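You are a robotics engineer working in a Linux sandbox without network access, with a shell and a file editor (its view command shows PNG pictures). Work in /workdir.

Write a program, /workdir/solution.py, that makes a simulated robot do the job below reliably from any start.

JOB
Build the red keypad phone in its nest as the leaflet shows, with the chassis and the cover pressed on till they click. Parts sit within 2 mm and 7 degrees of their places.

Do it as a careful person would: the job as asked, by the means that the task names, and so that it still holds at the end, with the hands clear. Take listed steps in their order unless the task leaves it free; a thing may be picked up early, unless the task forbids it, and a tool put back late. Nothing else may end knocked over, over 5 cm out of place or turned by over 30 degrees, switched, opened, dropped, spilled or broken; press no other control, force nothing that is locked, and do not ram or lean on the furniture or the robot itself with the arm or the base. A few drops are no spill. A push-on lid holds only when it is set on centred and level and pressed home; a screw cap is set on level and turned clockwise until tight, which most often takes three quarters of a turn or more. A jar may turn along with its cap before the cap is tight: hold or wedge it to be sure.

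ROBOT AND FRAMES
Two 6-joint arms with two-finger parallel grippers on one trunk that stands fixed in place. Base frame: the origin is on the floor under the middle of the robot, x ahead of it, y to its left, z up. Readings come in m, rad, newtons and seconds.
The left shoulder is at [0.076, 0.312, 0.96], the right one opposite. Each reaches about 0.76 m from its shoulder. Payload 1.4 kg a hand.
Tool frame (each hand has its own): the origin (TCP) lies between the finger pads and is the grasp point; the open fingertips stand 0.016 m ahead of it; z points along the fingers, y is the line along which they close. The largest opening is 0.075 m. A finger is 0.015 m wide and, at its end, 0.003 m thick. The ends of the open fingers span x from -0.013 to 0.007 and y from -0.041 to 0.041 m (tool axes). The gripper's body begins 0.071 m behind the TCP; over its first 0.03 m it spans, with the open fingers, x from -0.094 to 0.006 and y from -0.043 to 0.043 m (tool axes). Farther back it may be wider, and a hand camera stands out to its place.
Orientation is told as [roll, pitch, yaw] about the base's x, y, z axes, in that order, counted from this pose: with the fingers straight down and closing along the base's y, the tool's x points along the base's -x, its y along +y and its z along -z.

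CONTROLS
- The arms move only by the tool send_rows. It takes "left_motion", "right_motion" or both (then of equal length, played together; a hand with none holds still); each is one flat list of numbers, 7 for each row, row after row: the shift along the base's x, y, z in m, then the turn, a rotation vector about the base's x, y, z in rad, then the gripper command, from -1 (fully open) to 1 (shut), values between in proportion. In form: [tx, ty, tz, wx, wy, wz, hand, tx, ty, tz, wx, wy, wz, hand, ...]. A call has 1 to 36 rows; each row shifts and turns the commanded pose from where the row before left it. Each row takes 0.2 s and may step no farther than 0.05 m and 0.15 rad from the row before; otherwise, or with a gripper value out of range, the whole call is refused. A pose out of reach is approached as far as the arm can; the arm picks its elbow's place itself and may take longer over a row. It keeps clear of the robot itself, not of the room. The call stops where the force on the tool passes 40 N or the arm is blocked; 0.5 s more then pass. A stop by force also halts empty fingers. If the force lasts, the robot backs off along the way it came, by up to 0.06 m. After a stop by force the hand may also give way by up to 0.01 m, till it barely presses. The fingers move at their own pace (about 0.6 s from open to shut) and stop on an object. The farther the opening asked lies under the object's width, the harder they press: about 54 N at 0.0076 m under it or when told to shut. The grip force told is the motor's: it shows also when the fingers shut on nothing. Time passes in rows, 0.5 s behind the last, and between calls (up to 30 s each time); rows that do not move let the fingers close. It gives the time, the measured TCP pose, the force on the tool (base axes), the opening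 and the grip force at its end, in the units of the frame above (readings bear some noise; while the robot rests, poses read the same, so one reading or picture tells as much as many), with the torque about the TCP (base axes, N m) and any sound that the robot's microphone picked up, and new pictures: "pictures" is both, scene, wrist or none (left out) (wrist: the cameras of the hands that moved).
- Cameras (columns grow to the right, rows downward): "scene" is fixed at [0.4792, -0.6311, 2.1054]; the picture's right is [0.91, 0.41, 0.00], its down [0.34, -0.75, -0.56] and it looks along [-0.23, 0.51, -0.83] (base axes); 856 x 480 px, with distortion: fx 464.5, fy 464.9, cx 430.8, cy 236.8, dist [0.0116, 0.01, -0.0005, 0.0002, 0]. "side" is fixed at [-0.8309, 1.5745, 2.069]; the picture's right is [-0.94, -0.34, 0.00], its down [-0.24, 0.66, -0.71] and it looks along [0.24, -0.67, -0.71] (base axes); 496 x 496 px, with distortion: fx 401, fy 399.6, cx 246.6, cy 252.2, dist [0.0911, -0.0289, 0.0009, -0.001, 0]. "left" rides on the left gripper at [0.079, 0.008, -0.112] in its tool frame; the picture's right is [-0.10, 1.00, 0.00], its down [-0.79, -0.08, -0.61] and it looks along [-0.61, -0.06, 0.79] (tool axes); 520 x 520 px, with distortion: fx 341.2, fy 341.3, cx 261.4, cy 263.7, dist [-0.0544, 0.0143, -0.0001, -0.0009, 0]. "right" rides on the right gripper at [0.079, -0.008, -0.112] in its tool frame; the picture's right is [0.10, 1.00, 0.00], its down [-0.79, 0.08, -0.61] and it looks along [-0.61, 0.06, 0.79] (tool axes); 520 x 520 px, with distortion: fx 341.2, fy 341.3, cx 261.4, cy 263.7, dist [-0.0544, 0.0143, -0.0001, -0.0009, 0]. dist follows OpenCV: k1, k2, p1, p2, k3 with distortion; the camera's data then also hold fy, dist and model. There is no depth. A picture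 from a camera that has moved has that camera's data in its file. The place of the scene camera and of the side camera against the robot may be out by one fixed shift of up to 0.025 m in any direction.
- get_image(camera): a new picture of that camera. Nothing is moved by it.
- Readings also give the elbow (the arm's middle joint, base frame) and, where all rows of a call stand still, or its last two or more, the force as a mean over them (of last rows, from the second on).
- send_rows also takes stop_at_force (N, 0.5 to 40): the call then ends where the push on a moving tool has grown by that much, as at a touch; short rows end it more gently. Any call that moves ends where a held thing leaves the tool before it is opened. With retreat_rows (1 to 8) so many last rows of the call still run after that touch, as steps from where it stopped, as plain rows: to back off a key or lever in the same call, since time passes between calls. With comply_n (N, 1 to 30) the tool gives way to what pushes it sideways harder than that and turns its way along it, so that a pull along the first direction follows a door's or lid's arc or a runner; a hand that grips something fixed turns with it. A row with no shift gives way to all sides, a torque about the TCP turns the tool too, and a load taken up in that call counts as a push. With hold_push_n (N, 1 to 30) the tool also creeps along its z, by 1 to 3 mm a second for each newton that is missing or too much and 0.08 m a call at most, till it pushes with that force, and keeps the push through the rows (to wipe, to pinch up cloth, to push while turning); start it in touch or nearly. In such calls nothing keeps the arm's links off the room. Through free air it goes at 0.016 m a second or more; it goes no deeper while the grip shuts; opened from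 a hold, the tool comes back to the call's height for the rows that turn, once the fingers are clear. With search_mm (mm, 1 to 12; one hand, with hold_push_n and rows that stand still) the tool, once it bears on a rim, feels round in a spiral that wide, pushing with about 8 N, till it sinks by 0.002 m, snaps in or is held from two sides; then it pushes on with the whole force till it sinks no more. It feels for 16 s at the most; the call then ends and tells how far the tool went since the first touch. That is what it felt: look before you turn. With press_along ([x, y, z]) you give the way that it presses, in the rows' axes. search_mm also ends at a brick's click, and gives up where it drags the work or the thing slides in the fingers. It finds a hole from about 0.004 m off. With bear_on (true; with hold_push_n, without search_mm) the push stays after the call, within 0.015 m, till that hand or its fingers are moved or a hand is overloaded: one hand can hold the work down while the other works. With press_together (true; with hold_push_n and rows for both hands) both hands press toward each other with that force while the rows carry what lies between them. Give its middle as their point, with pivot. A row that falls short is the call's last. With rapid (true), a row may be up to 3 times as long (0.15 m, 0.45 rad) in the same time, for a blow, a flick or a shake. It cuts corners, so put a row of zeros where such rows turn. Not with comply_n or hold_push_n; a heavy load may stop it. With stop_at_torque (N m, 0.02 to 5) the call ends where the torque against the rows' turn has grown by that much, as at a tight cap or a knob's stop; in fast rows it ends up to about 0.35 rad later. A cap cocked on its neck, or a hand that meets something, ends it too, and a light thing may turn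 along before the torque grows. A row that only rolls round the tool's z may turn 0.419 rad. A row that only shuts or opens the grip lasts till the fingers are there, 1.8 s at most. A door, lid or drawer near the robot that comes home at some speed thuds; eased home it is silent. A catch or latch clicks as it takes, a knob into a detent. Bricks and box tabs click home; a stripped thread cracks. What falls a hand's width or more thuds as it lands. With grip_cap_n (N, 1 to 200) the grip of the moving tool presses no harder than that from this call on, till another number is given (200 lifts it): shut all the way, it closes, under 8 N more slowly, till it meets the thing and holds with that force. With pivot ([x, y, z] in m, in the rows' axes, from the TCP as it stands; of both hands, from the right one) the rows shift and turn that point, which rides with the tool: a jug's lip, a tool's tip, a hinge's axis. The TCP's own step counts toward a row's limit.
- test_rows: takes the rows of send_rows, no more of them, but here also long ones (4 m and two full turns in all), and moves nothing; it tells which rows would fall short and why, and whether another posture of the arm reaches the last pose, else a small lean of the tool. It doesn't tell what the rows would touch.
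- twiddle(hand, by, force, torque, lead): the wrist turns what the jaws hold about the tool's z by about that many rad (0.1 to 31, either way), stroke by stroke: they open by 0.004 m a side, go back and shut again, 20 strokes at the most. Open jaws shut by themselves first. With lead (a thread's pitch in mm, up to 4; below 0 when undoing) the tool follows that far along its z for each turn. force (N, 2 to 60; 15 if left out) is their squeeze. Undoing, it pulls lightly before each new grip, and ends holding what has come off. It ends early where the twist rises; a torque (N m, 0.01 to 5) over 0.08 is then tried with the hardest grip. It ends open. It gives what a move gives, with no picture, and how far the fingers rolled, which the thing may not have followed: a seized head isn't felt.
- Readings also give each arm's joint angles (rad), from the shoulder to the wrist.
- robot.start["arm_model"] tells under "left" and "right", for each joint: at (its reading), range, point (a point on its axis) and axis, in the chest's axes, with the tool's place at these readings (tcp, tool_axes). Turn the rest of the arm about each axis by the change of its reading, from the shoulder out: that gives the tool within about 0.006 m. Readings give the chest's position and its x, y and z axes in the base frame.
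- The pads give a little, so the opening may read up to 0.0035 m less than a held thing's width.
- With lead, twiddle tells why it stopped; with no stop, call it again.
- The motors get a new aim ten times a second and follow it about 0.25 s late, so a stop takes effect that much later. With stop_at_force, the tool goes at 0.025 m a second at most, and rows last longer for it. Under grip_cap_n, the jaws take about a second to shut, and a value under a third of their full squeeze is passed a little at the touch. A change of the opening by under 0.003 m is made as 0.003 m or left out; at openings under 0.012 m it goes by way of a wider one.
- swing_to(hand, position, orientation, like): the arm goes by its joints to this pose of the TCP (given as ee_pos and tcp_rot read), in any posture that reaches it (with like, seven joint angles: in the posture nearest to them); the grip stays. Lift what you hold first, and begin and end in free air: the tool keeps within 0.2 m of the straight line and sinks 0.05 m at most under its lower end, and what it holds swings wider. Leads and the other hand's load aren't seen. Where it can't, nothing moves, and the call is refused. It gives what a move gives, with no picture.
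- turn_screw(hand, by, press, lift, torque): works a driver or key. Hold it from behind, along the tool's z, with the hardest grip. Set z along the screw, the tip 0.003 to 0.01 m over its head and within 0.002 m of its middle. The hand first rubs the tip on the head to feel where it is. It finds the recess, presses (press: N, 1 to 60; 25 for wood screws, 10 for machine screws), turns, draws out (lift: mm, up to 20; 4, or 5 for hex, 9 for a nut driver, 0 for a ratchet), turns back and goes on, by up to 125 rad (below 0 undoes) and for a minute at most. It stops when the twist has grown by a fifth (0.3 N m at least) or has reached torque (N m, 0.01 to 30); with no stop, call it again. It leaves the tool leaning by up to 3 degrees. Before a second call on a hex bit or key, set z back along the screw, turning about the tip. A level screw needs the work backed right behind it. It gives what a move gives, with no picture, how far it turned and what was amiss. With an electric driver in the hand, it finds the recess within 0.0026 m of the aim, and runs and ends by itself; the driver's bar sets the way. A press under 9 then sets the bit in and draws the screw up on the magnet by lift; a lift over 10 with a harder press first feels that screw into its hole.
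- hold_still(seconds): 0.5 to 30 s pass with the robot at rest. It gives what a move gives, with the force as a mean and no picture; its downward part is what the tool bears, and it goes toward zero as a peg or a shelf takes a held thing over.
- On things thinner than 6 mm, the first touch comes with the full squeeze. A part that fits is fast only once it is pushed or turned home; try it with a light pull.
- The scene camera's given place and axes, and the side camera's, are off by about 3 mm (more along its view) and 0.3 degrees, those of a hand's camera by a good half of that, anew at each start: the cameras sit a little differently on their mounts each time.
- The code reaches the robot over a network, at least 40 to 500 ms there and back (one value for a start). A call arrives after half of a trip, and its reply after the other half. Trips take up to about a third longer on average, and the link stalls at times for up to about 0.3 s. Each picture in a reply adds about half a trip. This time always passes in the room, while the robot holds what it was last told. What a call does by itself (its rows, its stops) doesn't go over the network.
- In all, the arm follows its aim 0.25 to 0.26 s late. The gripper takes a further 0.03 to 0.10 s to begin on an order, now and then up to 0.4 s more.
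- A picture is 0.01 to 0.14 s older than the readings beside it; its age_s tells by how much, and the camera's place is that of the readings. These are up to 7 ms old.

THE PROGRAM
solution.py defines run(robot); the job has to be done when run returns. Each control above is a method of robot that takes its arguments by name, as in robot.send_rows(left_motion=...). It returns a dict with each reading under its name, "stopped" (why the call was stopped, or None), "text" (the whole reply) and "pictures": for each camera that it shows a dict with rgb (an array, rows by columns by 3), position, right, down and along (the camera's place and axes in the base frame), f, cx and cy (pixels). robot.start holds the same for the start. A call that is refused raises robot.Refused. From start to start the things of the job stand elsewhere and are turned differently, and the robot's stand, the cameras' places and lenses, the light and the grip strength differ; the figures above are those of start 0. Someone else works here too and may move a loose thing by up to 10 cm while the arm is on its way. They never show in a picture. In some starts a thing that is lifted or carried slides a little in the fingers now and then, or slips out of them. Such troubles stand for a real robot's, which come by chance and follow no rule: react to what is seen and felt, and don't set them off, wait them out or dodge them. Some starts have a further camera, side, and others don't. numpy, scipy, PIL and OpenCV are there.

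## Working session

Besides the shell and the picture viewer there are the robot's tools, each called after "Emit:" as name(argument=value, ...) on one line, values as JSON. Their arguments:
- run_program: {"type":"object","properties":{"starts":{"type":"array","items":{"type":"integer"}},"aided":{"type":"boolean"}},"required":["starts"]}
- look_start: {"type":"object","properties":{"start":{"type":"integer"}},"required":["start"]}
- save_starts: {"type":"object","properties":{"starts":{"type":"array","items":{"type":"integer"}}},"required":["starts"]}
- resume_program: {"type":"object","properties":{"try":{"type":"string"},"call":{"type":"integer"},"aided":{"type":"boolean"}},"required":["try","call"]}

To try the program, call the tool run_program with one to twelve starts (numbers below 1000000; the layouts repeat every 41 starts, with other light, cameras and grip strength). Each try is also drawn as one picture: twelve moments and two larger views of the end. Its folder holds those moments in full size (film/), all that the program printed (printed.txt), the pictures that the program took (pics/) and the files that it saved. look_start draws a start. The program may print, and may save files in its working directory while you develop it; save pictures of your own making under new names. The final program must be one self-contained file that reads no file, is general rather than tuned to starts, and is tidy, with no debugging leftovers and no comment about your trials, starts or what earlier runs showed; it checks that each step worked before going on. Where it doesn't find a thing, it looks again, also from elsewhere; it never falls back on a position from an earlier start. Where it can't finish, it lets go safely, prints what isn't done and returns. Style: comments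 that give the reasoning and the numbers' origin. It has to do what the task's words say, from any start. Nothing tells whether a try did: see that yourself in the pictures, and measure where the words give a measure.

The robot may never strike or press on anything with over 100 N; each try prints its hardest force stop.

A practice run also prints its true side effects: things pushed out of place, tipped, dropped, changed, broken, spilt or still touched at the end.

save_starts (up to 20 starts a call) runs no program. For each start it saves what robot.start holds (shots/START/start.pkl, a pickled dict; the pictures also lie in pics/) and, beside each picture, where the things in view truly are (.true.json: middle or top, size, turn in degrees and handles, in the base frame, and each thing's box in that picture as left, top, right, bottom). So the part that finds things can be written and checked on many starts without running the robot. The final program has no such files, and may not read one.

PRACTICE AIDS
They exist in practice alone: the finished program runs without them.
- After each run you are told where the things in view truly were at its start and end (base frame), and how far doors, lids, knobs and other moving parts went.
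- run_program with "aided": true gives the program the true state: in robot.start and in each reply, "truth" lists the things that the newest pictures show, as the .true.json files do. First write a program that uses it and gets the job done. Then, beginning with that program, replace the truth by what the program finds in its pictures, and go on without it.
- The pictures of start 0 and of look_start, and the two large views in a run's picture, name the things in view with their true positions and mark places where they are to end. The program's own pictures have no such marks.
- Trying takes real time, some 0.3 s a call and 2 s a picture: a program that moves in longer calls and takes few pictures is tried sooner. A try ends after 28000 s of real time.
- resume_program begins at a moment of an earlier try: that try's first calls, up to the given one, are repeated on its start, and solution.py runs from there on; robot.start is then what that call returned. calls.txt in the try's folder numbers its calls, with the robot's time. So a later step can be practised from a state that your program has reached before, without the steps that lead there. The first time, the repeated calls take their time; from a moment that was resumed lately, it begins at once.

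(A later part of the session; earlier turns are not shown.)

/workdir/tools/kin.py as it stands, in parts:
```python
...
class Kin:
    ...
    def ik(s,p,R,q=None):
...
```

View /workdir/view/leaf.png

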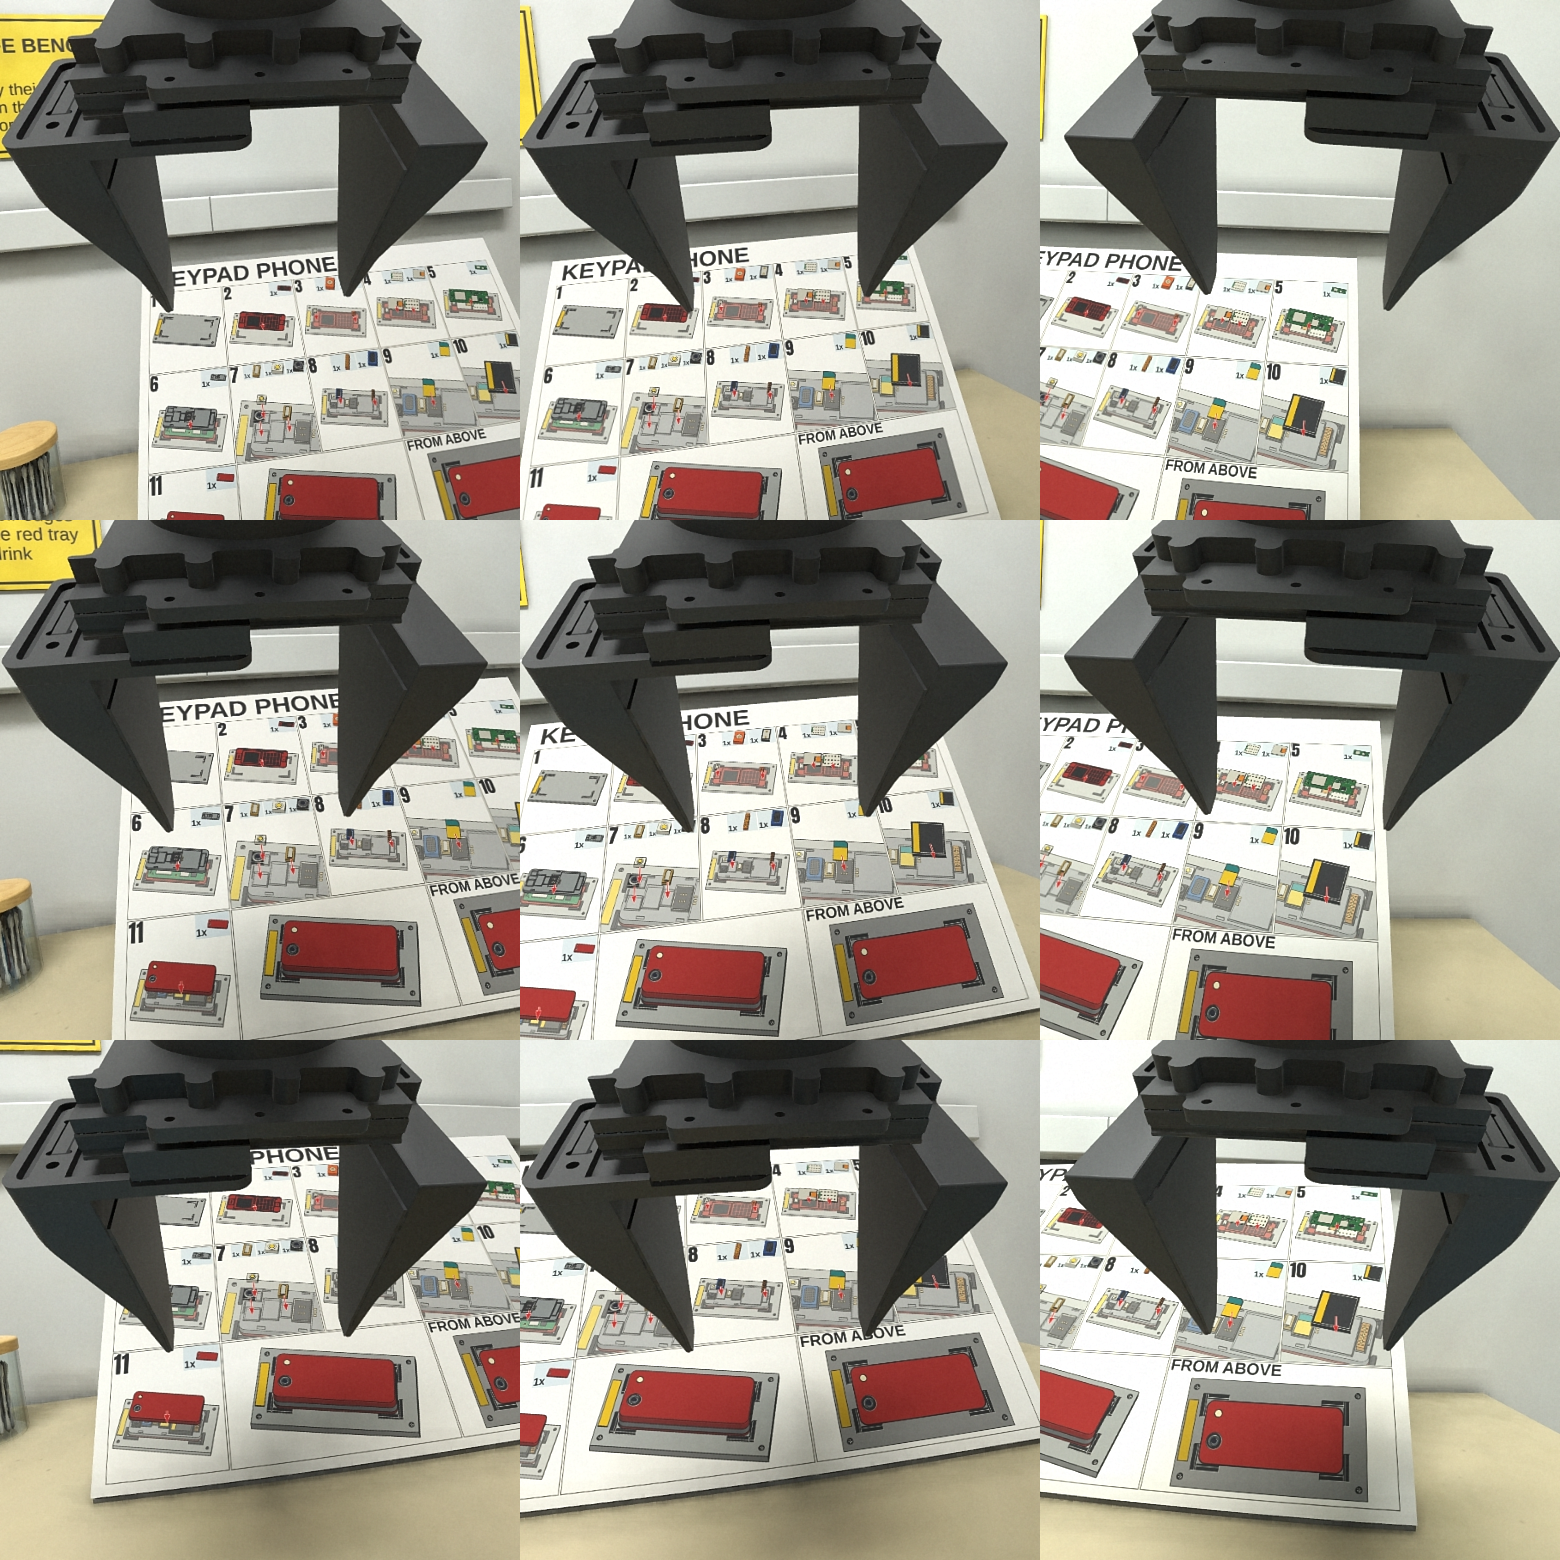

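View /workdir/view/parts.png

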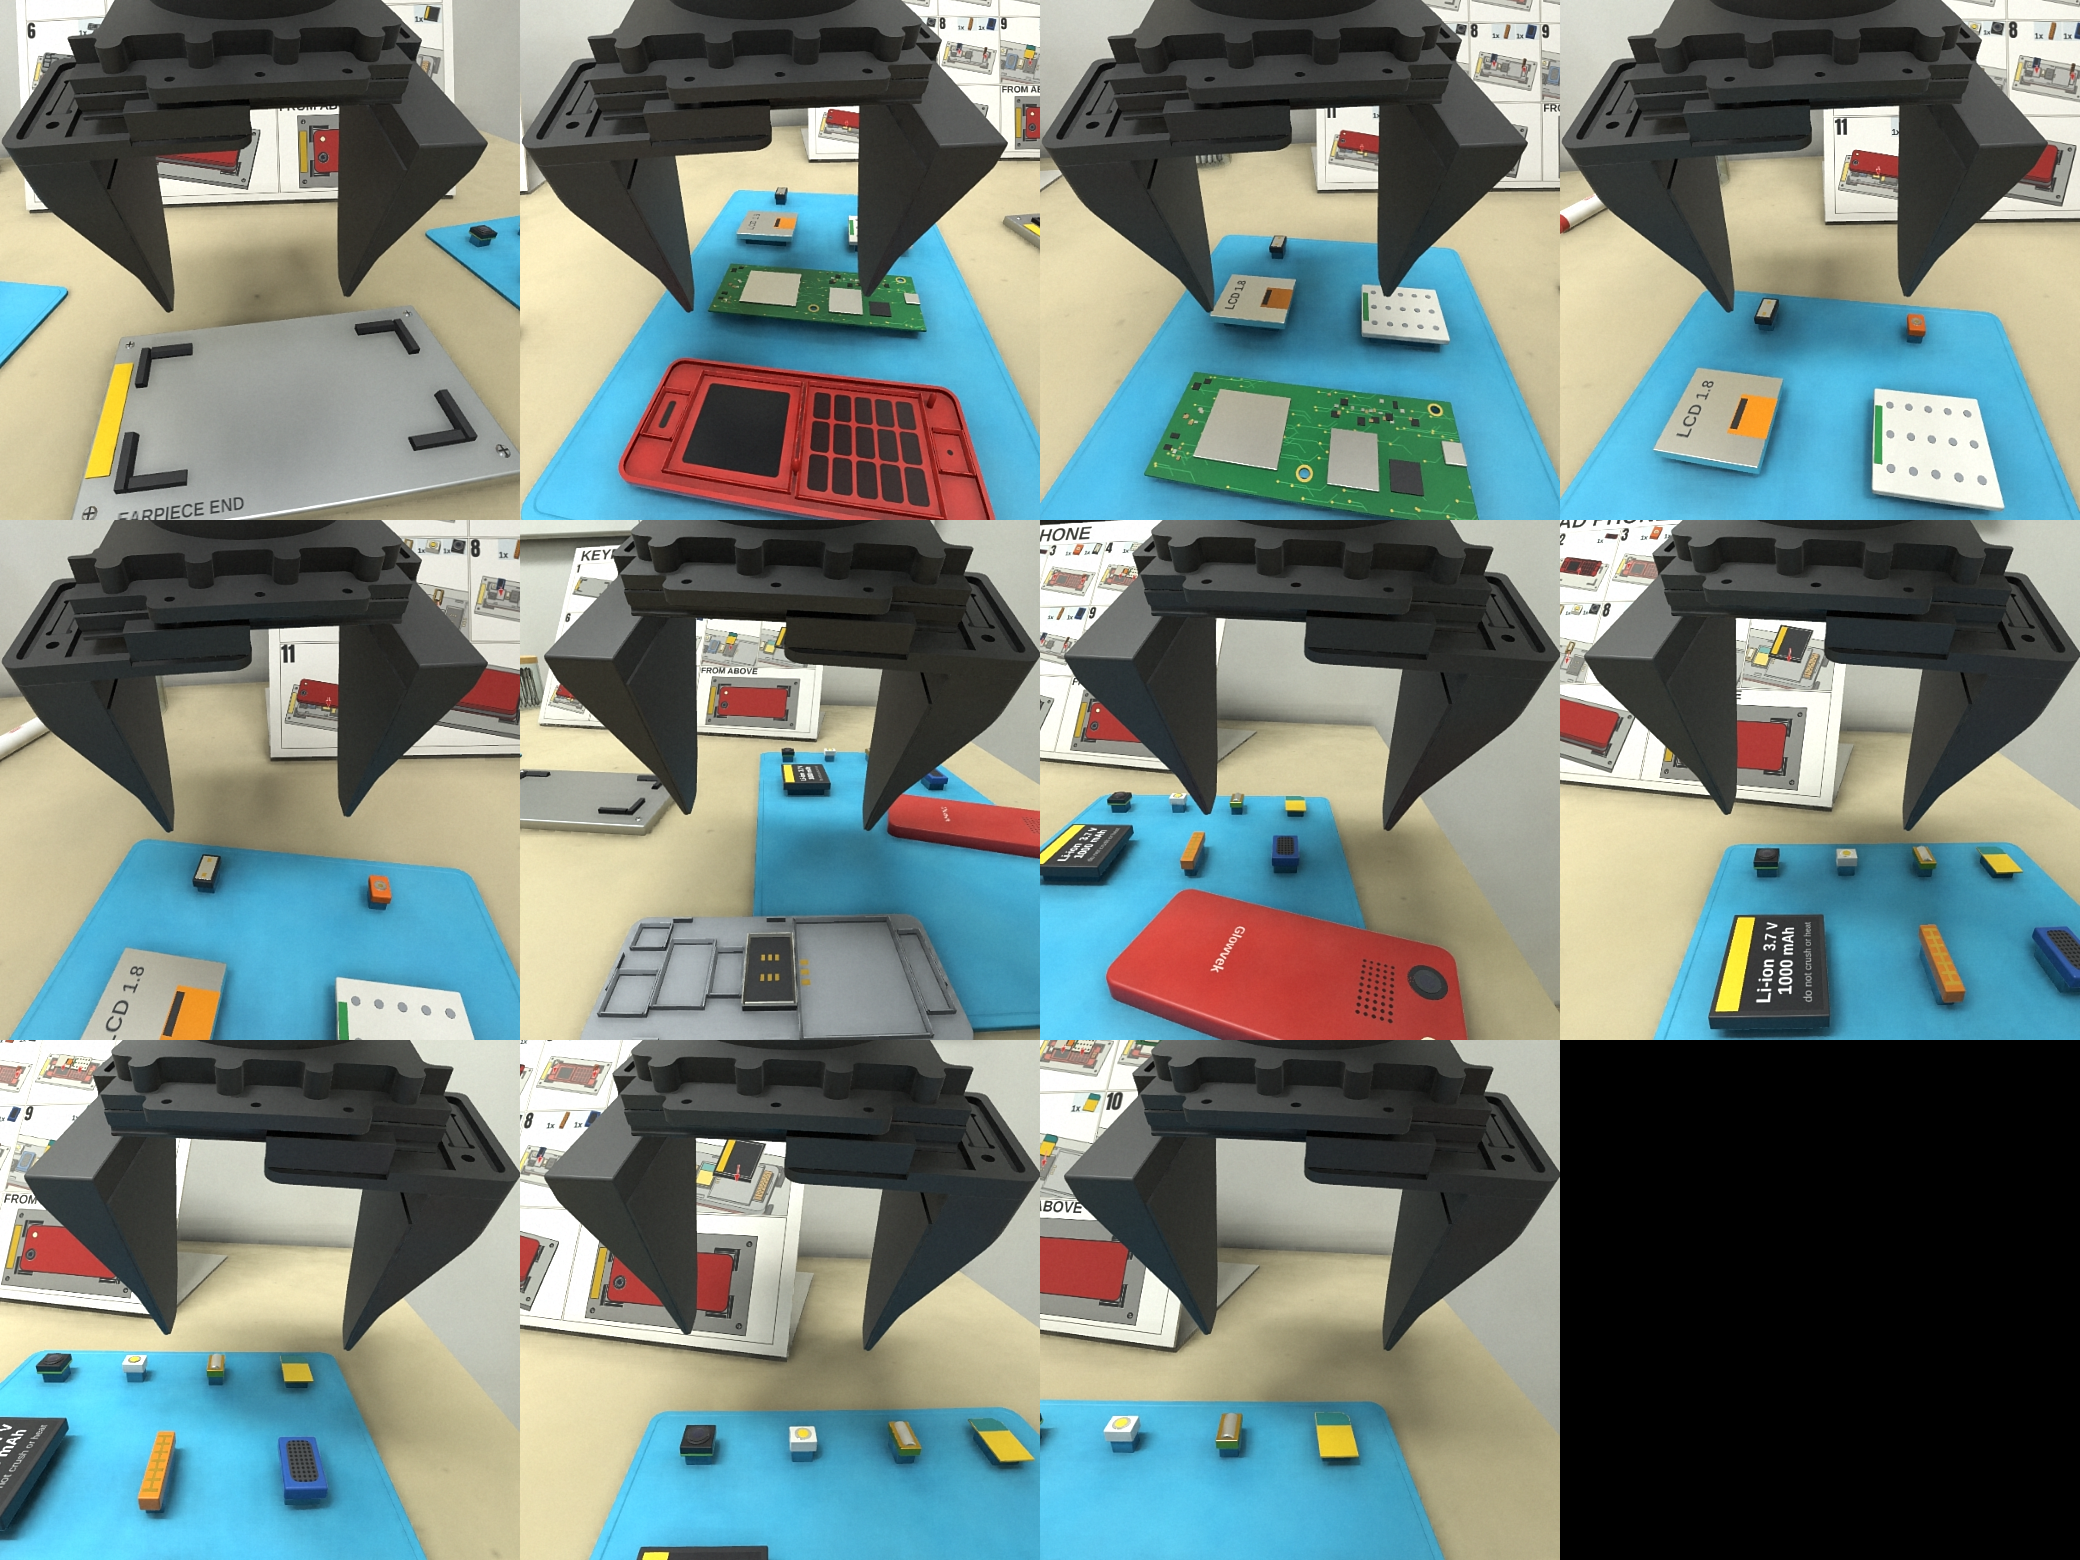

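```bash
cd /workdir; cat > tools/a5.py <<'E'
import pickle,json,numpy as np,glob
np.set_printoptions(precision=2,suppress=True,linewidth=200)
D={};S={}
for s in range(41):
    T={}
    for f in glob.glob(f'shots/{s}/pics/*.true.json'):
        for t in json.load(open(f))['things']: T[t['name']]=t; S.setdefault(t['name'],set()).add((tuple(t['size']),tuple(t['foot_top_z']) if t['name'] not in('chassis','battery cover') else 0))
    for ref,other,names in (('main board',None,['face shell','earpiece','display','keypad','microphone']),('small battery',None,['camera','torch lamp','loudspeaker','vibration motor','aerial','test card','blue parts mat'])):
        if ref not in T: continue
        a=np.radians(T[ref]['yaw']); R=np.array([[np.cos(a),-np.sin(a)],[np.sin(a),np.cos(a)]])
        for n in names:
            if n in T: D.setdefault(n,[]).append(np.r_[1000*R.T@(np.array(T[n]['centre'][:2])-T[ref]['centre'][:2]),T[n]['yaw']-T[ref]['yaw']])
for n,v in D.items(): v=np.array(v); print(n,len(v),v.mean(0),v.std(0),np.abs(v-v.mean(0)).max(0))
for n in S: print(n,S[n])
l=pickle.load(open('runs/005_start0/log.pkl','rb'))
for t in l[6]['truth']: print(t)
for t in l[-1]['truth']: print(t)
E
python3 tools/a5.py
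```

```text
face shell 41 [ -0.01 -86.03   0.  ] [0.58 0.37 0.  ] [1.28 0.89 0.  ]
earpiece 34 [-42.19 143.9    0.  ] [1.   0.44 0.  ] [1.86 0.83 0.  ]
display 41 [-42.12  78.02   0.  ] [0.6  0.37 0.  ] [1.19 0.99 0.  ]
keypad 41 [41.92 77.92  0.  ] [0.56 0.48 0.  ] [1.23 0.93 0.  ]
camera 37 [-10.03  68.01   0.  ] [0.41 0.43 0.  ] [0.78 0.86 0.  ]
torch lamp 34 [33.98 68.02  0.  ] [0.45 0.48 0.  ] [1.09 1.18 0.  ]
loudspeaker 41 [114.06   0.15   0.  ] [0.29 0.68 0.  ] [0.79 1.26 0.  ]
vibration motor 39 [77.98 68.21  0.  ] [0.44 0.54 0.  ] [0.93 1.21 0.  ]
aerial 41 [62.02  0.    0.  ] [0.32 0.5  0.  ] [0.8  1.17 0.  ]
test card 41 [121.93  68.17   0.  ] [0.45 0.75 0.  ] [1.09 1.66 0.  ]
blue parts mat 25 [-216.77  -66.25    0.44] [223.35  44.08   9.46] [273.99 143.28  20.44]
microphone 28 [ 42.11 144.01   0.  ] [0.95 0.48 0.  ] [1.58 1.02 0.  ]
face shell {((0.124, 0.054, 0.01), (0.75, 0.76))}
earpiece {((0.01, 0.018, 0.005), (0.75, 0.755))}
display {((0.042, 0.04, 0.005), (0.75, 0.755))}
keypad {((0.044, 0.042, 0.005), (0.75, 0.755))}
main board {((0.116, 0.047, 0.003), (0.75, 0.753))}
camera {((0.013, 0.013, 0.006), (0.75, 0.756))}
torch lamp {((0.011, 0.009, 0.006), (0.75, 0.756))}
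loudspeaker {((0.015, 0.024, 0.006), (0.75, 0.756))}
vibration motor {((0.009, 0.016, 0.006), (0.75, 0.756))}
small battery {((0.038, 0.044, 0.006), (0.75, 0.756))}
aerial {((0.007, 0.03, 0.006), (0.75, 0.756))}
test card {((0.015, 0.025, 0.001), (0.75, 0.751))}
chassis {((0.124, 0.054, 0.012), 0)}
battery cover {((0.124, 0.054, 0.009), 0)}
thumb nut {((0.025, 0.025, 0.014), (0.74, 0.754))}
blue parts mat {((0.19, 0.3, 0.01), (0.74, 0.75))}
microphone {((0.009, 0.013, 0.005), (0.75, 0.755))}
stop sleeve {((0.017, 0.017, 0.023), (0.74, 0.763))}
{'name': 'face shell', 'centre': [0.364, 0.348, 0.755], 'size': [0.124, 0.054, 0.01], 'yaw': -106.0, 'tilt': 0, 'foot_top_z': [0.75, 0.76]}
{'name': 'display', 'centre': [0.533, 0.344, 0.752], 'size': [0.042, 0.04, 0.005], 'yaw': -106.0, 'tilt': 0, 'foot_top_z': [0.75, 0.755]}
{'name': 'keypad', 'centre': [0.51, 0.264, 0.752], 'size': [0.044, 0.042, 0.005], 'yaw': -106.0, 'tilt': 0, 'foot_top_z': [0.75, 0.755]}
{'name': 'main board', 'centre': [0.446, 0.325, 0.751], 'size': [0.116, 0.047, 0.003], 'yaw': -106.0, 'tilt': 0, 'foot_top_z': [0.75, 0.753]}
{'name': 'camera', 'centre': [0.591, -0.109, 0.753], 'size': [0.013, 0.013, 0.006], 'yaw': -84.0, 'tilt': 0, 'foot_top_z': [0.75, 0.756]}
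{'name': 'torch lamp', 'centre': [0.595, -0.153, 0.753], 'size': [0.011, 0.009, 0.006], 'yaw': -84.0, 'tilt': 0, 'foot_top_z': [0.75, 0.756]}
{'name': 'loudspeaker', 'centre': [0.536, -0.24, 0.753], 'size': [0.015, 0.024, 0.006], 'yaw': -84.0, 'tilt': 0, 'foot_top_z': [0.75, 0.756]}
{'name': 'vibration motor', 'centre': [0.6, -0.197, 0.753], 'size': [0.009, 0.016, 0.006], 'yaw': -84.0, 'tilt': 0, 'foot_top_z': [0.75, 0.756]}
{'name': 'small battery', 'centre': [0.524, -0.126, 0.753], 'size': [0.038, 0.044, 0.006], 'yaw': -84.0, 'tilt': 0, 'foot_top_z': [0.75, 0.756]}
{'name': 'aerial', 'centre': [0.531, -0.188, 0.753], 'size': [0.007, 0.03, 0.006], 'yaw': -84.0, 'tilt': 0, 'foot_top_z': [0.75, 0.756]}
{'name': 'test card', 'centre': [0.605, -0.24, 0.75], 'size': [0.015, 0.025, 0.001], 'yaw': -84.0, 'tilt': 0, 'foot_top_z': [0.75, 0.751]}
{'name': 'chassis', 'centre': [0.339, -0.117, 0.748], 'size': [0.124, 0.054, 0.012], 'yaw': -85.0, 'tilt': 3, 'foot_top_z': [0.74, 0.756]}
{'name': 'battery cover', 'centre': [0.462, -0.248, 0.747], 'size': [0.124, 0.054, 0.009], 'yaw': 77.0, 'tilt': 0, 'foot_top_z': [0.743, 0.752]}
{'name': 'blue parts mat', 'centre': [0.478, -0.187, 0.745], 'size': [0.19, 0.3, 0.01], 'yaw': -84.0, 'tilt': 0, 'foot_top_z': [0.74, 0.75]}
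{'name': 'blue parts mat', 'centre': [0.468, 0.319, 0.745], 'size': [0.19, 0.3, 0.01], 'yaw': -106.0, 'tilt': 0, 'foot_top_z': [0.74, 0.75]}
{'name': 'keypad phone leaflet', 'centre': [0.792, 0.056, 0.873], 'size': [0.42, 0.193, 0.265], 'yaw': -97.0, 'tilt': 0, 'foot_top_z': [0.74, 1.005]}
{'name': 'face shell', 'centre': [0.364, 0.348, 0.755], 'size': [0.124, 0.054, 0.01], 'yaw': -106.0, 'tilt': 0, 'foot_top_z': [0.75, 0.76]}
{'name': 'earpiece', 'centre': [0.596, 0.327, 0.752], 'size': [0.01, 0.018, 0.005], 'yaw': -106.0, 'tilt': 0, 'foot_top_z': [0.75, 0.755]}
{'name': 'display', 'centre': [0.533, 0.344, 0.752], 'size': [0.042, 0.04, 0.005], 'yaw': -106.0, 'tilt': 0, 'foot_top_z': [0.75, 0.755]}
{'name': 'keypad', 'centre': [0.51, 0.264, 0.752], 'size': [0.044, 0.042, 0.005], 'yaw': -106.0, 'tilt': 0, 'foot_top_z': [0.75, 0.755]}
{'name': 'microphone', 'centre': [0.574, 0.246, 0.752], 'size': [0.009, 0.013, 0.005], 'yaw': -106.0, 'tilt': 0, 'foot_top_z': [0.75, 0.755]}
{'name': 'main board', 'centre': [0.446, 0.325, 0.751], 'size': [0.116, 0.047, 0.003], 'yaw': -106.0, 'tilt': 0, 'foot_top_z': [0.75, 0.753]}
{'name': 'camera', 'centre': [0.591, -0.109, 0.753], 'size': [0.013, 0.013, 0.006], 'yaw': -84.0, 'tilt': 0, 'foot_top_z': [0.75, 0.756]}
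{'name': 'torch lamp', 'centre': [0.595, -0.153, 0.753], 'size': [0.011, 0.009, 0.006], 'yaw': -84.0, 'tilt': 0, 'foot_top_z': [0.75, 0.756]}
{'name': 'loudspeaker', 'centre': [0.536, -0.24, 0.753], 'size': [0.015, 0.024, 0.006], 'yaw': -84.0, 'tilt': 0, 'foot_top_z': [0.75, 0.756]}
{'name': 'vibration motor', 'centre': [0.6, -0.197, 0.753], 'size': [0.009, 0.016, 0.006], 'yaw': -84.0, 'tilt': 0, 'foot_top_z': [0.75, 0.756]}
{'name': 'small battery', 'centre': [0.524, -0.126, 0.753], 'size': [0.038, 0.044, 0.006], 'yaw': -84.0, 'tilt': 0, 'foot_top_z': [0.75, 0.756]}
{'name': 'aerial', 'centre': [0.531, -0.188, 0.753], 'size': [0.007, 0.03, 0.006], 'yaw': -84.0, 'tilt': 0, 'foot_top_z': [0.75, 0.756]}
{'name': 'test card', 'centre': [0.605, -0.24, 0.75], 'size': [0.015, 0.025, 0.001], 'yaw': -84.0, 'tilt': 0, 'foot_top_z': [0.75, 0.751]}
{'name': 'chassis', 'centre': [0.339, -0.117, 0.748], 'size': [0.124, 0.054, 0.012], 'yaw': -85.0, 'tilt': 3, 'foot_top_z': [0.74, 0.756]}
{'name': 'battery cover', 'centre': [0.462, -0.248, 0.747], 'size': [0.124, 0.054, 0.009], 'yaw': 77.0, 'tilt': 0, 'foot_top_z': [0.743, 0.752]}
{'name': 'blue parts mat', 'centre': [0.478, -0.187, 0.745], 'size': [0.19, 0.3, 0.01], 'yaw': -84.0, 'tilt': 0, 'foot_top_z': [0.74, 0.75]}
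```

```bash
cd /workdir; cat > tools/explib.py <<'E'
import numpy as np, pickle, os
from scipy.spatial.transform import Rotation as Rot
R0=np.diag([-1.,1,-1])
def rpy(r,p,y): return Rot.from_euler('xyz',[r,p,y]).as_matrix()@R0
def rv(w): return Rot.from_rotvec(w).as_matrix()
def ori(yaw,lean): return rpy(0,-np.radians(lean),np.radians(yaw))
E
sed -n '/^class Kin/,$p' tools/kin.py >> tools/explib.py
cat >> tools/explib.py <<'E'
LOG=[]
class Arm:
    def __init__(s,robot,side):
        s.r=robot; s.side=side; s.last=robot.start; s.K=Kin(robot.start,side)
        s.p=np.array(robot.start[side+'_ee_pos']); s.R=rpy(*robot.start[side+'_tcp_rot']); s.g=-1
    def q(s): return np.array(s.last[s.side+'_joint angles'])[s.K.idx]
    def ok(s,p,R):
        q,ok=s.K.ik(np.array(p),R,[0,0.7,1.2,0.8,1.57,0]); return ok and q[2]>0.4
    def go(s,p,R,g=None,pics=None,step=0.03,tag='',rest=1,**kw):
        p=np.array(p,float)
        if not s.ok(p,R): print('skip',tag); return None
        if g is not None: s.g=g
        w=Rot.from_matrix(R@s.R.T).as_rotvec(); d=p-s.p
        n=int(max(1,np.ceil(np.linalg.norm(d)/step),np.ceil(np.linalg.norm(w)/0.12)))
        rows=(list(d/n)+list(w/n)+[s.g])*n+([0]*6+[s.g])*rest
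        if pics: kw['pictures']=pics
        o=s.r.send_rows(**{s.side+'_motion':[float(x) for x in rows]},**kw)
        s.p=p; s.R=R; s.last=o
        if 'out of reach' in o['text'] or o['stopped']:
            print('REACH/STOP',tag,o['stopped']); s.p=np.array(o[s.side+'_ee_pos']); s.R=rpy(*o[s.side+'_tcp_rot'])
        o['tag']=tag; o['side']=s.side; o['cmd']=(p,R); o['g']=s.g; LOG.append(o)
        return o
def truth(o,name): return [t for t in o['truth'] if t['name']==name][0]
E
cat tools/explib.py > solution.py; cat >> solution.py <<'E'
def orbit(A,c,tag,yaws,lean=0,h=0.035,back=0.025):
    A.go([A.p[0],A.p[1],max(A.p[2],0.83)],A.R)
    for yaw in yaws:
        a=np.radians(yaw)
        A.go([c[0]+back*np.cos(a),c[1]+back*np.sin(a),c[2]+h],ori(yaw,lean),pics='wrist',tag=f'{tag} {yaw} {lean}')
def run(robot):
    st=robot.start
    L=Arm(robot,'left'); R=Arm(robot,'right')
    L.go([0.3,0.25,0.95],ori(0,0),pics='wrist',tag='high')
    T=lambda n: truth(st,n)['centre']
    orbit(L,T('face shell'),'shell',[-90,-45,0,45,90],lean=-10)
    orbit(L,T('main board'),'board',[-90,0,60],lean=-10)
    orbit(L,T('display'),'display',[-60,0,60],lean=0)
    orbit(L,T('keypad'),'keypad',[-60,0,60],lean=0)
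    nest=[0.368,0.05,0.75]
    orbit(L,nest,'nest',[-110,-90,-45,0,45],lean=0,h=0.05)
    orbit(L,nest,'nest',[0,-90],lean=20,h=0.03)
    L.go([0.38,0.05,0.80],ori(0,15),tag='s')
    for ax in range(3):
        for k,(d,n) in enumerate([(0.0005,10),(-0.0005,20),(0.0005,10)]):
            for i in range(n):
                e=np.zeros(3); e[ax]=d
                L.go(L.p+e,L.R,tag=f'step{ax}',rest=0,pics='wrist' if i%5==4 else None)
    for g in (-1,-0.5,0,0.5,0.8,1): L.go([0.50,0.1,0.85],ori(0,20),g=g,rest=4,pics='wrist',tag=f'grip {g}')
    L.go([0.3,0.45,0.95],ori(0,0),g=-1)
    R.go([0.3,-0.2,0.95],ori(0,0),pics='wrist',tag='high')
    orbit(R,T('chassis'),'chassis',[-90,-45,0,45,90],lean=-10)
    orbit(R,T('small battery'),'battery',[-60,0,60],lean=0)
    orbit(R,T('aerial'),'aerial',[-60,0,60],lean=0)
    orbit(R,T('loudspeaker'),'speaker',[-60,0,60],lean=0)
    for n in ('camera','torch lamp','vibration motor','test card'):
        orbit(R,T(n),n,[0,45],lean=10,h=0.025,back=0.015)
    orbit(R,T('battery cover'),'cover',[0,45,90],lean=15)
    for g in (-1,-0.5,0,0.5,0.8,1): R.go([0.50,-0.1,0.87],ori(0,20),g=g,rest=4,pics='wrist',tag=f'grip {g}')
    pickle.dump(LOG,open('log.pkl','wb'))
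E
```

```text
(no output)
```

Emit:
run_program(starts=[4], aided=true)

```text
start 4: the program ran to its end; ended at 291 s after 193 calls; force stops 0; side effects: none; picture: runs/006_start4/film.png
truly, at the start (base frame, m): face shell middle [0.263, 0.246, 0.755], turned -92.0 degrees; earpiece middle [0.494, 0.28, 0.752], turned -92.0 degrees; display middle [0.428, 0.283, 0.752], turned -92.0 degrees; keypad middle [0.425, 0.199, 0.752], turned -92.0 degrees; microphone middle [0.491, 0.196, 0.752], turned -92.0 degrees; main board middle [0.349, 0.243, 0.751], turned -92.0 degrees; camera middle [0.441, -0.149, 0.753], turned -88.0 degrees; torch lamp middle [0.443, -0.193, 0.753], turned -88.0 degrees; loudspeaker middle [0.378, -0.276, 0.753], turned -88.0 degrees; vibration motor middle [0.445, -0.237, 0.753], turned -88.0 degrees; small battery middle [0.373, -0.162, 0.753], turned -88.0 degrees; aerial middle [0.376, -0.224, 0.753], turned -88.0 degrees; test card middle [0.446, -0.281, 0.75], turned -88.0 degrees; chassis middle [0.239, 0.016, 0.746], turned 28.0 degrees; battery cover middle [0.516, 0.047, 0.744], turned -91.0 degrees; blue parts mat middle [0.324, -0.22, 0.745], turned -88.0 degrees
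truly, at the end (base frame, m): face shell middle [0.263, 0.246, 0.755], turned -92.0 degrees; earpiece middle [0.494, 0.28, 0.752], turned -92.0 degrees; display middle [0.428, 0.283, 0.752], turned -92.0 degrees; keypad middle [0.425, 0.199, 0.752], turned -92.0 degrees; microphone middle [0.491, 0.196, 0.752], turned -92.0 degrees; main board middle [0.349, 0.243, 0.751], turned -92.0 degrees; camera middle [0.441, -0.149, 0.753], turned -88.0 degrees; torch lamp middle [0.443, -0.193, 0.753], turned -88.0 degrees; loudspeaker middle [0.378, -0.276, 0.753], turned -88.0 degrees; vibration motor middle [0.445, -0.237, 0.753], turned -88.0 degrees; small battery middle [0.373, -0.162, 0.753], turned -88.0 degrees; aerial middle [0.376, -0.224, 0.753], turned -88.0 degrees; test card middle [0.446, -0.281, 0.75], turned -88.0 degrees; chassis middle [0.239, 0.016, 0.746], turned 28.0 degrees; battery cover middle [0.516, 0.047, 0.744], turned -91.0 degrees; stop sleeve middle [0.339, 0.454, 0.752], turned -90.0 degrees
skip chassis -90 -10
skip cover 0 15
skip cover 45 15
skip cover 90 15
```

```bash
cd /workdir; cat > tools/a6.py <<'E'
import pickle,sys,cv2,numpy as np
np.set_printoptions(precision=2,suppress=True,linewidth=200)
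l=pickle.load(open('runs/006_start4/log.pkl','rb'))
import itertools
for ax in range(3):
    v=[o for o in l if o['tag']==f'step{ax}']
    c=np.array([o['cmd'][0] for o in v]); m=np.array([o['left_ee_pos'] for o in v]); r=np.array([o['left_tcp_rot'] for o in v])
    print('axis',ax); print('cmd',(c[:,ax]-c[-1,ax])*1000); 
    for k in range(3): print('got',k,(m[:,k]-c[-1,k])*1000)
    print('pitch',np.degrees(r[:,1]))
    print('F',np.array([o['left_force'][ax] for o in v]))
P=[o for o in l if o['pictures']]
print([(i,o['tag']) for i,o in enumerate(P)])
ims=[list(o['pictures'].values())[0]['rgb'][::-1,::-1,::-1] for o in P]
def sheet(name,idx,n,sc=1):
    a=[ims[i] for i in idx]
    while len(a)%n: a.append(a[0]*0)
    im=np.vstack([np.hstack(a[i:i+n]) for i in range(0,len(a),n)])
    cv2.imwrite('view/'+name,cv2.resize(im,None,fx=sc,fy=sc,interpolation=cv2.INTER_CUBIC))
sheet('parts.png',[0,1,3,6,15,17,20,21,48,51,52,55],4,0.8)
E
python3 tools/a6.py
```

```text
axis 0
cmd [ 0.5  1.   1.5  2.   2.5  3.   3.5  4.   4.5  5.   4.5  4.   3.5  3.   2.5  2.   1.5  1.   0.5  0.  -0.5 -1.  -1.5 -2.  -2.5 -3.  -3.5 -4.  -4.5 -5.  -4.5 -4.  -3.5 -3.  -2.5 -2.  -1.5 -1.  -0.5
  0. ]
got 0 [ 1.1  1.4  1.8  1.8  3.   3.1  4.1  4.3  4.3  4.3  4.4  4.2  4.4  4.3  4.3  3.7  3.3  2.9  2.   2.4  0.3  0.2 -0.8 -1.4 -1.8 -2.5 -2.5 -2.5 -2.5 -2.9 -2.7 -2.8 -2.5 -3.2 -2.9 -2.7 -2.1 -2.1 -0.5
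  1.1]
got 1 [-6.7 -6.3 -5.7 -5.7 -4.8 -4.8 -5.  -5.1 -5.1 -5.1 -5.2 -4.9 -4.7 -4.7 -4.7 -4.4 -4.8 -5.  -5.8 -5.5 -4.6 -4.5 -4.1 -3.3 -3.2 -2.8 -2.7 -2.7 -2.7 -4.  -3.9 -3.9 -2.2 -3.6 -3.4 -3.6 -3.6 -3.6 -4.4
 -5.3]
got 2 [ 3.2  2.3  2.1  2.1  1.9  1.9  2.2  2.3  2.3  2.3  2.4  1.4  1.8  1.5  1.5  1.   0.8  0.8  0.6  0.7 -0.5 -0.6 -0.6 -0.8 -1.2 -1.5 -1.6 -1.6 -1.5 -0.8 -1.1 -0.9 -1.6 -2.  -1.7 -1.6 -1.  -1.   0.2
  0.9]
pitch [-15.18 -15.07 -15.13 -15.13 -15.07 -15.07 -15.18 -15.18 -15.18 -15.18 -15.18 -15.07 -15.18 -15.07 -15.07 -15.07 -15.07 -15.07 -15.01 -15.01 -14.78 -14.78 -14.78 -14.73 -14.73 -14.73 -14.61 -14.61
 -14.61 -14.73 -14.73 -14.73 -14.73 -14.73 -14.78 -14.78 -14.78 -14.78 -15.01 -15.18]
F [ 2.2  1.7 -0.7 -0.4 -1.  -0.7 -1.2 -1.7 -1.  -2.4 -1.5 -1.5  2.4  0.8  0.1  1.  -0.5  0.7 -1.5  0.4  1.4  1.3  1.1  1.2  1.2  1.9  1.9  0.8  1.5  2.5 -2.1  0.9 -2.8 -3.8 -0.4 -0.9 -2.1 -0.7 -0.7
 -1.1]
axis 1
cmd [ 0.5  1.   1.5  2.   2.5  3.   3.5  4.   4.5  5.   4.5  4.   3.5  3.   2.5  2.   1.5  1.   0.5  0.  -0.5 -1.  -1.5 -2.  -2.5 -3.  -3.5 -4.  -4.5 -5.  -4.5 -4.  -3.5 -3.  -2.5 -2.  -1.5 -1.  -0.5
  0. ]
got 0 [1.4 1.4 1.1 1.1 1.1 0.8 0.7 0.4 0.9 0.9 0.9 0.9 1.  1.2 1.5 1.3 0.8 0.9 1.  1.  1.5 1.9 1.8 2.6 2.1 2.1 2.1 1.3 2.1 2.2 2.1 1.7 0.7 1.  1.1 1.2 1.2 1.2 1.2 1.8]
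got 1 [-4.7 -4.7 -4.3 -4.3 -4.2 -3.2 -2.7 -1.7 -0.7 -0.7 -0.6 -0.6 -1.1 -0.9 -1.9 -2.2 -2.8 -2.7 -2.9 -3.  -3.8 -4.2 -4.6 -5.9 -5.9 -5.8 -6.  -7.1 -9.4 -9.5 -9.6 -8.7 -7.4 -7.  -7.  -6.9 -6.8 -6.8 -6.8
 -6. ]
got 2 [ 1.2  1.2  1.   0.9  0.9 -0.1 -0.2 -0.8 -0.7 -0.8 -0.6 -0.7 -0.8 -0.6  0.   0.2  0.  -0.1  0.   0.1  0.8  0.7  1.   2.3  1.7  1.5  1.6  1.3  2.6  2.7  2.9  2.3  1.3  1.2  1.2  1.2  1.2  1.2  1.2
  1.2]
pitch [-15.18 -15.18 -15.07 -15.07 -15.07 -15.01 -15.01 -14.9  -14.9  -14.9  -14.9  -14.9  -14.9  -14.9  -15.01 -15.01 -15.01 -15.01 -15.01 -15.01 -15.13 -15.13 -15.13 -15.18 -15.18 -15.13 -15.18 -15.13
 -15.18 -15.18 -15.3  -15.24 -15.01 -15.01 -15.01 -15.01 -15.01 -15.01 -15.01 -15.01]
F [ 0.3 -0.3 -1.  -0.4 -0.9  0.4 -1.1 -1.4 -0.6 -1.6 -0.1 -0.8  1.5 -0.6  1.6  0.3 -1.2  0.4  1.2  1.4  1.   1.8  0.   1.6  1.   1.3 -1.4  1.6  1.9  1.2  0.3 -1.  -0.5 -0.2 -0.1 -1.3 -0.8 -0.7 -1.2
 -3.3]
axis 2
cmd [ 0.5  1.   1.5  2.   2.5  3.   3.5  4.   4.5  5.   4.5  4.   3.5  3.   2.5  2.   1.5  1.   0.5  0.  -0.5 -1.  -1.5 -2.  -2.5 -3.  -3.5 -4.  -4.5 -5.  -4.5 -4.  -3.5 -3.  -2.5 -2.  -1.5 -1.  -0.5
  0. ]
got 0 [1.4 1.4 1.3 1.3 1.8 1.5 1.  0.9 0.9 0.9 0.2 0.4 0.4 0.2 0.2 0.4 0.5 0.5 0.7 0.9 0.9 1.4 1.8 0.9 0.9 1.3 0.8 0.7 0.7 0.4 0.4 0.5 0.3 0.3 0.4 0.6 0.2 0.2 0.2 0.1]
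got 1 [-6.1 -6.1 -6.2 -6.1 -5.7 -5.9 -5.7 -5.2 -5.2 -5.2 -5.  -4.8 -4.8 -5.1 -5.1 -5.3 -5.  -5.  -5.2 -5.2 -5.2 -5.7 -5.5 -5.2 -5.2 -5.4 -4.6 -4.6 -4.6 -5.1 -5.  -4.9 -5.2 -5.2 -5.3 -5.  -5.2 -5.2 -5.2
 -5.1]
got 2 [ 0.8  0.8  0.8  0.8  1.3  1.   1.2  1.6  1.6  1.6  1.8  2.   2.   1.9  2.   2.1  1.9  1.9  1.5  1.5  1.5  1.2  0.7  0.  -0.1 -0.1 -1.7 -1.9 -1.9 -1.9 -1.9 -1.9 -1.7 -1.7 -1.4 -1.4 -1.2 -1.3 -1.3
 -0.9]
pitch [-15.01 -15.01 -15.01 -15.01 -15.01 -15.01 -14.9  -14.78 -14.78 -14.78 -14.67 -14.78 -14.78 -14.78 -14.78 -14.78 -14.78 -14.78 -14.9  -14.9  -14.9  -15.13 -15.13 -15.13 -15.13 -15.18 -15.13 -15.13
 -15.13 -15.13 -15.13 -15.13 -15.13 -15.13 -15.13 -15.13 -15.13 -15.13 -15.13 -15.01]
F [-1.  -0.2  0.5 -1.3 -0.8 -0.8 -0.7 -1.3 -0.7 -0.2 -0.2 -0.1 -1.6 -0.8 -0.6 -0.1 -0.1 -0.3  0.5 -0.6  0.6  0.2  0.9  0.6  0.9 -0.2  1.   0.7 -0.1  0.8  1.   1.1  0.7  0.3 -1.4 -0.6 -0.8 -0.1 -0.5
 -0.4]
[(0, 'high'), (1, 'shell -90 -10'), (2, 'shell -45 -10'), (3, 'shell 0 -10'), (4, 'shell 45 -10'), (5, 'shell 90 -10'), (6, 'board -90 -10'), (7, 'board 0 -10'), (8, 'board 60 -10'), (9, 'display -60 0'), (10, 'display 0 0'), (11, 'display 60 0'), (12, 'keypad -60 0'), (13, 'keypad 0 0'), (14, 'keypad 60 0'), (15, 'nest -110 0'), (16, 'nest -90 0'), (17, 'nest -45 0'), (18, 'nest 0 0'), (19, 'nest 45 0'), (20, 'nest 0 20'), (21, 'nest -90 20'), (22, 'step0'), (23, 'step0'), (24, 'step0'), (25, 'step0'), (26, 'step0'), (27, 'step0'), (28, 'step0'), (29, 'step0'), (30, 'step1'), (31, 'step1'), (32, 'step1'), (33, 'step1'), (34, 'step1'), (35, 'step1'), (36, 'step1'), (37, 'step1'), (38, 'step2'), (39, 'step2'), (40, 'step2'), (41, 'step2'), (42, 'step2'), (43, 'step2'), (44, 'step2'), (45, 'step2'), (46, 'grip -1'), (47, 'grip -0.5'), (48, 'grip 0'), (49, 'grip 0.5'), (50, 'grip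 0.8'), (51, 'grip 1'), (52, 'high'), (53, 'chassis -45 -10'), (54, 'chassis 0 -10'), (55, 'chassis 45 -10'), (56, 'chassis 90 -10'), (57, 'battery -60 0'), (58, 'battery 0 0'), (59, 'battery 60 0'), (60, 'aerial -60 0'), (61, 'aerial 0 0'), (62, 'aerial 60 0'), (63, 'speaker -60 0'), (64, 'speaker 0 0'), (65, 'speaker 60 0'), (66, 'camera 0 10'), (67, 'camera 45 10'), (68, 'torch lamp 0 10'), (69, 'torch lamp 45 10'), (70, 'vibration motor 0 10'), (71, 'vibration motor 45 10'), (72, 'test card 0 10'), (73, 'test card 45 10'), (74, 'grip -1'), (75, 'grip -0.5'), (76, 'grip 0'), (77, 'grip 0.5'), (78, 'grip 0.8'), (79, 'grip 1')]
```

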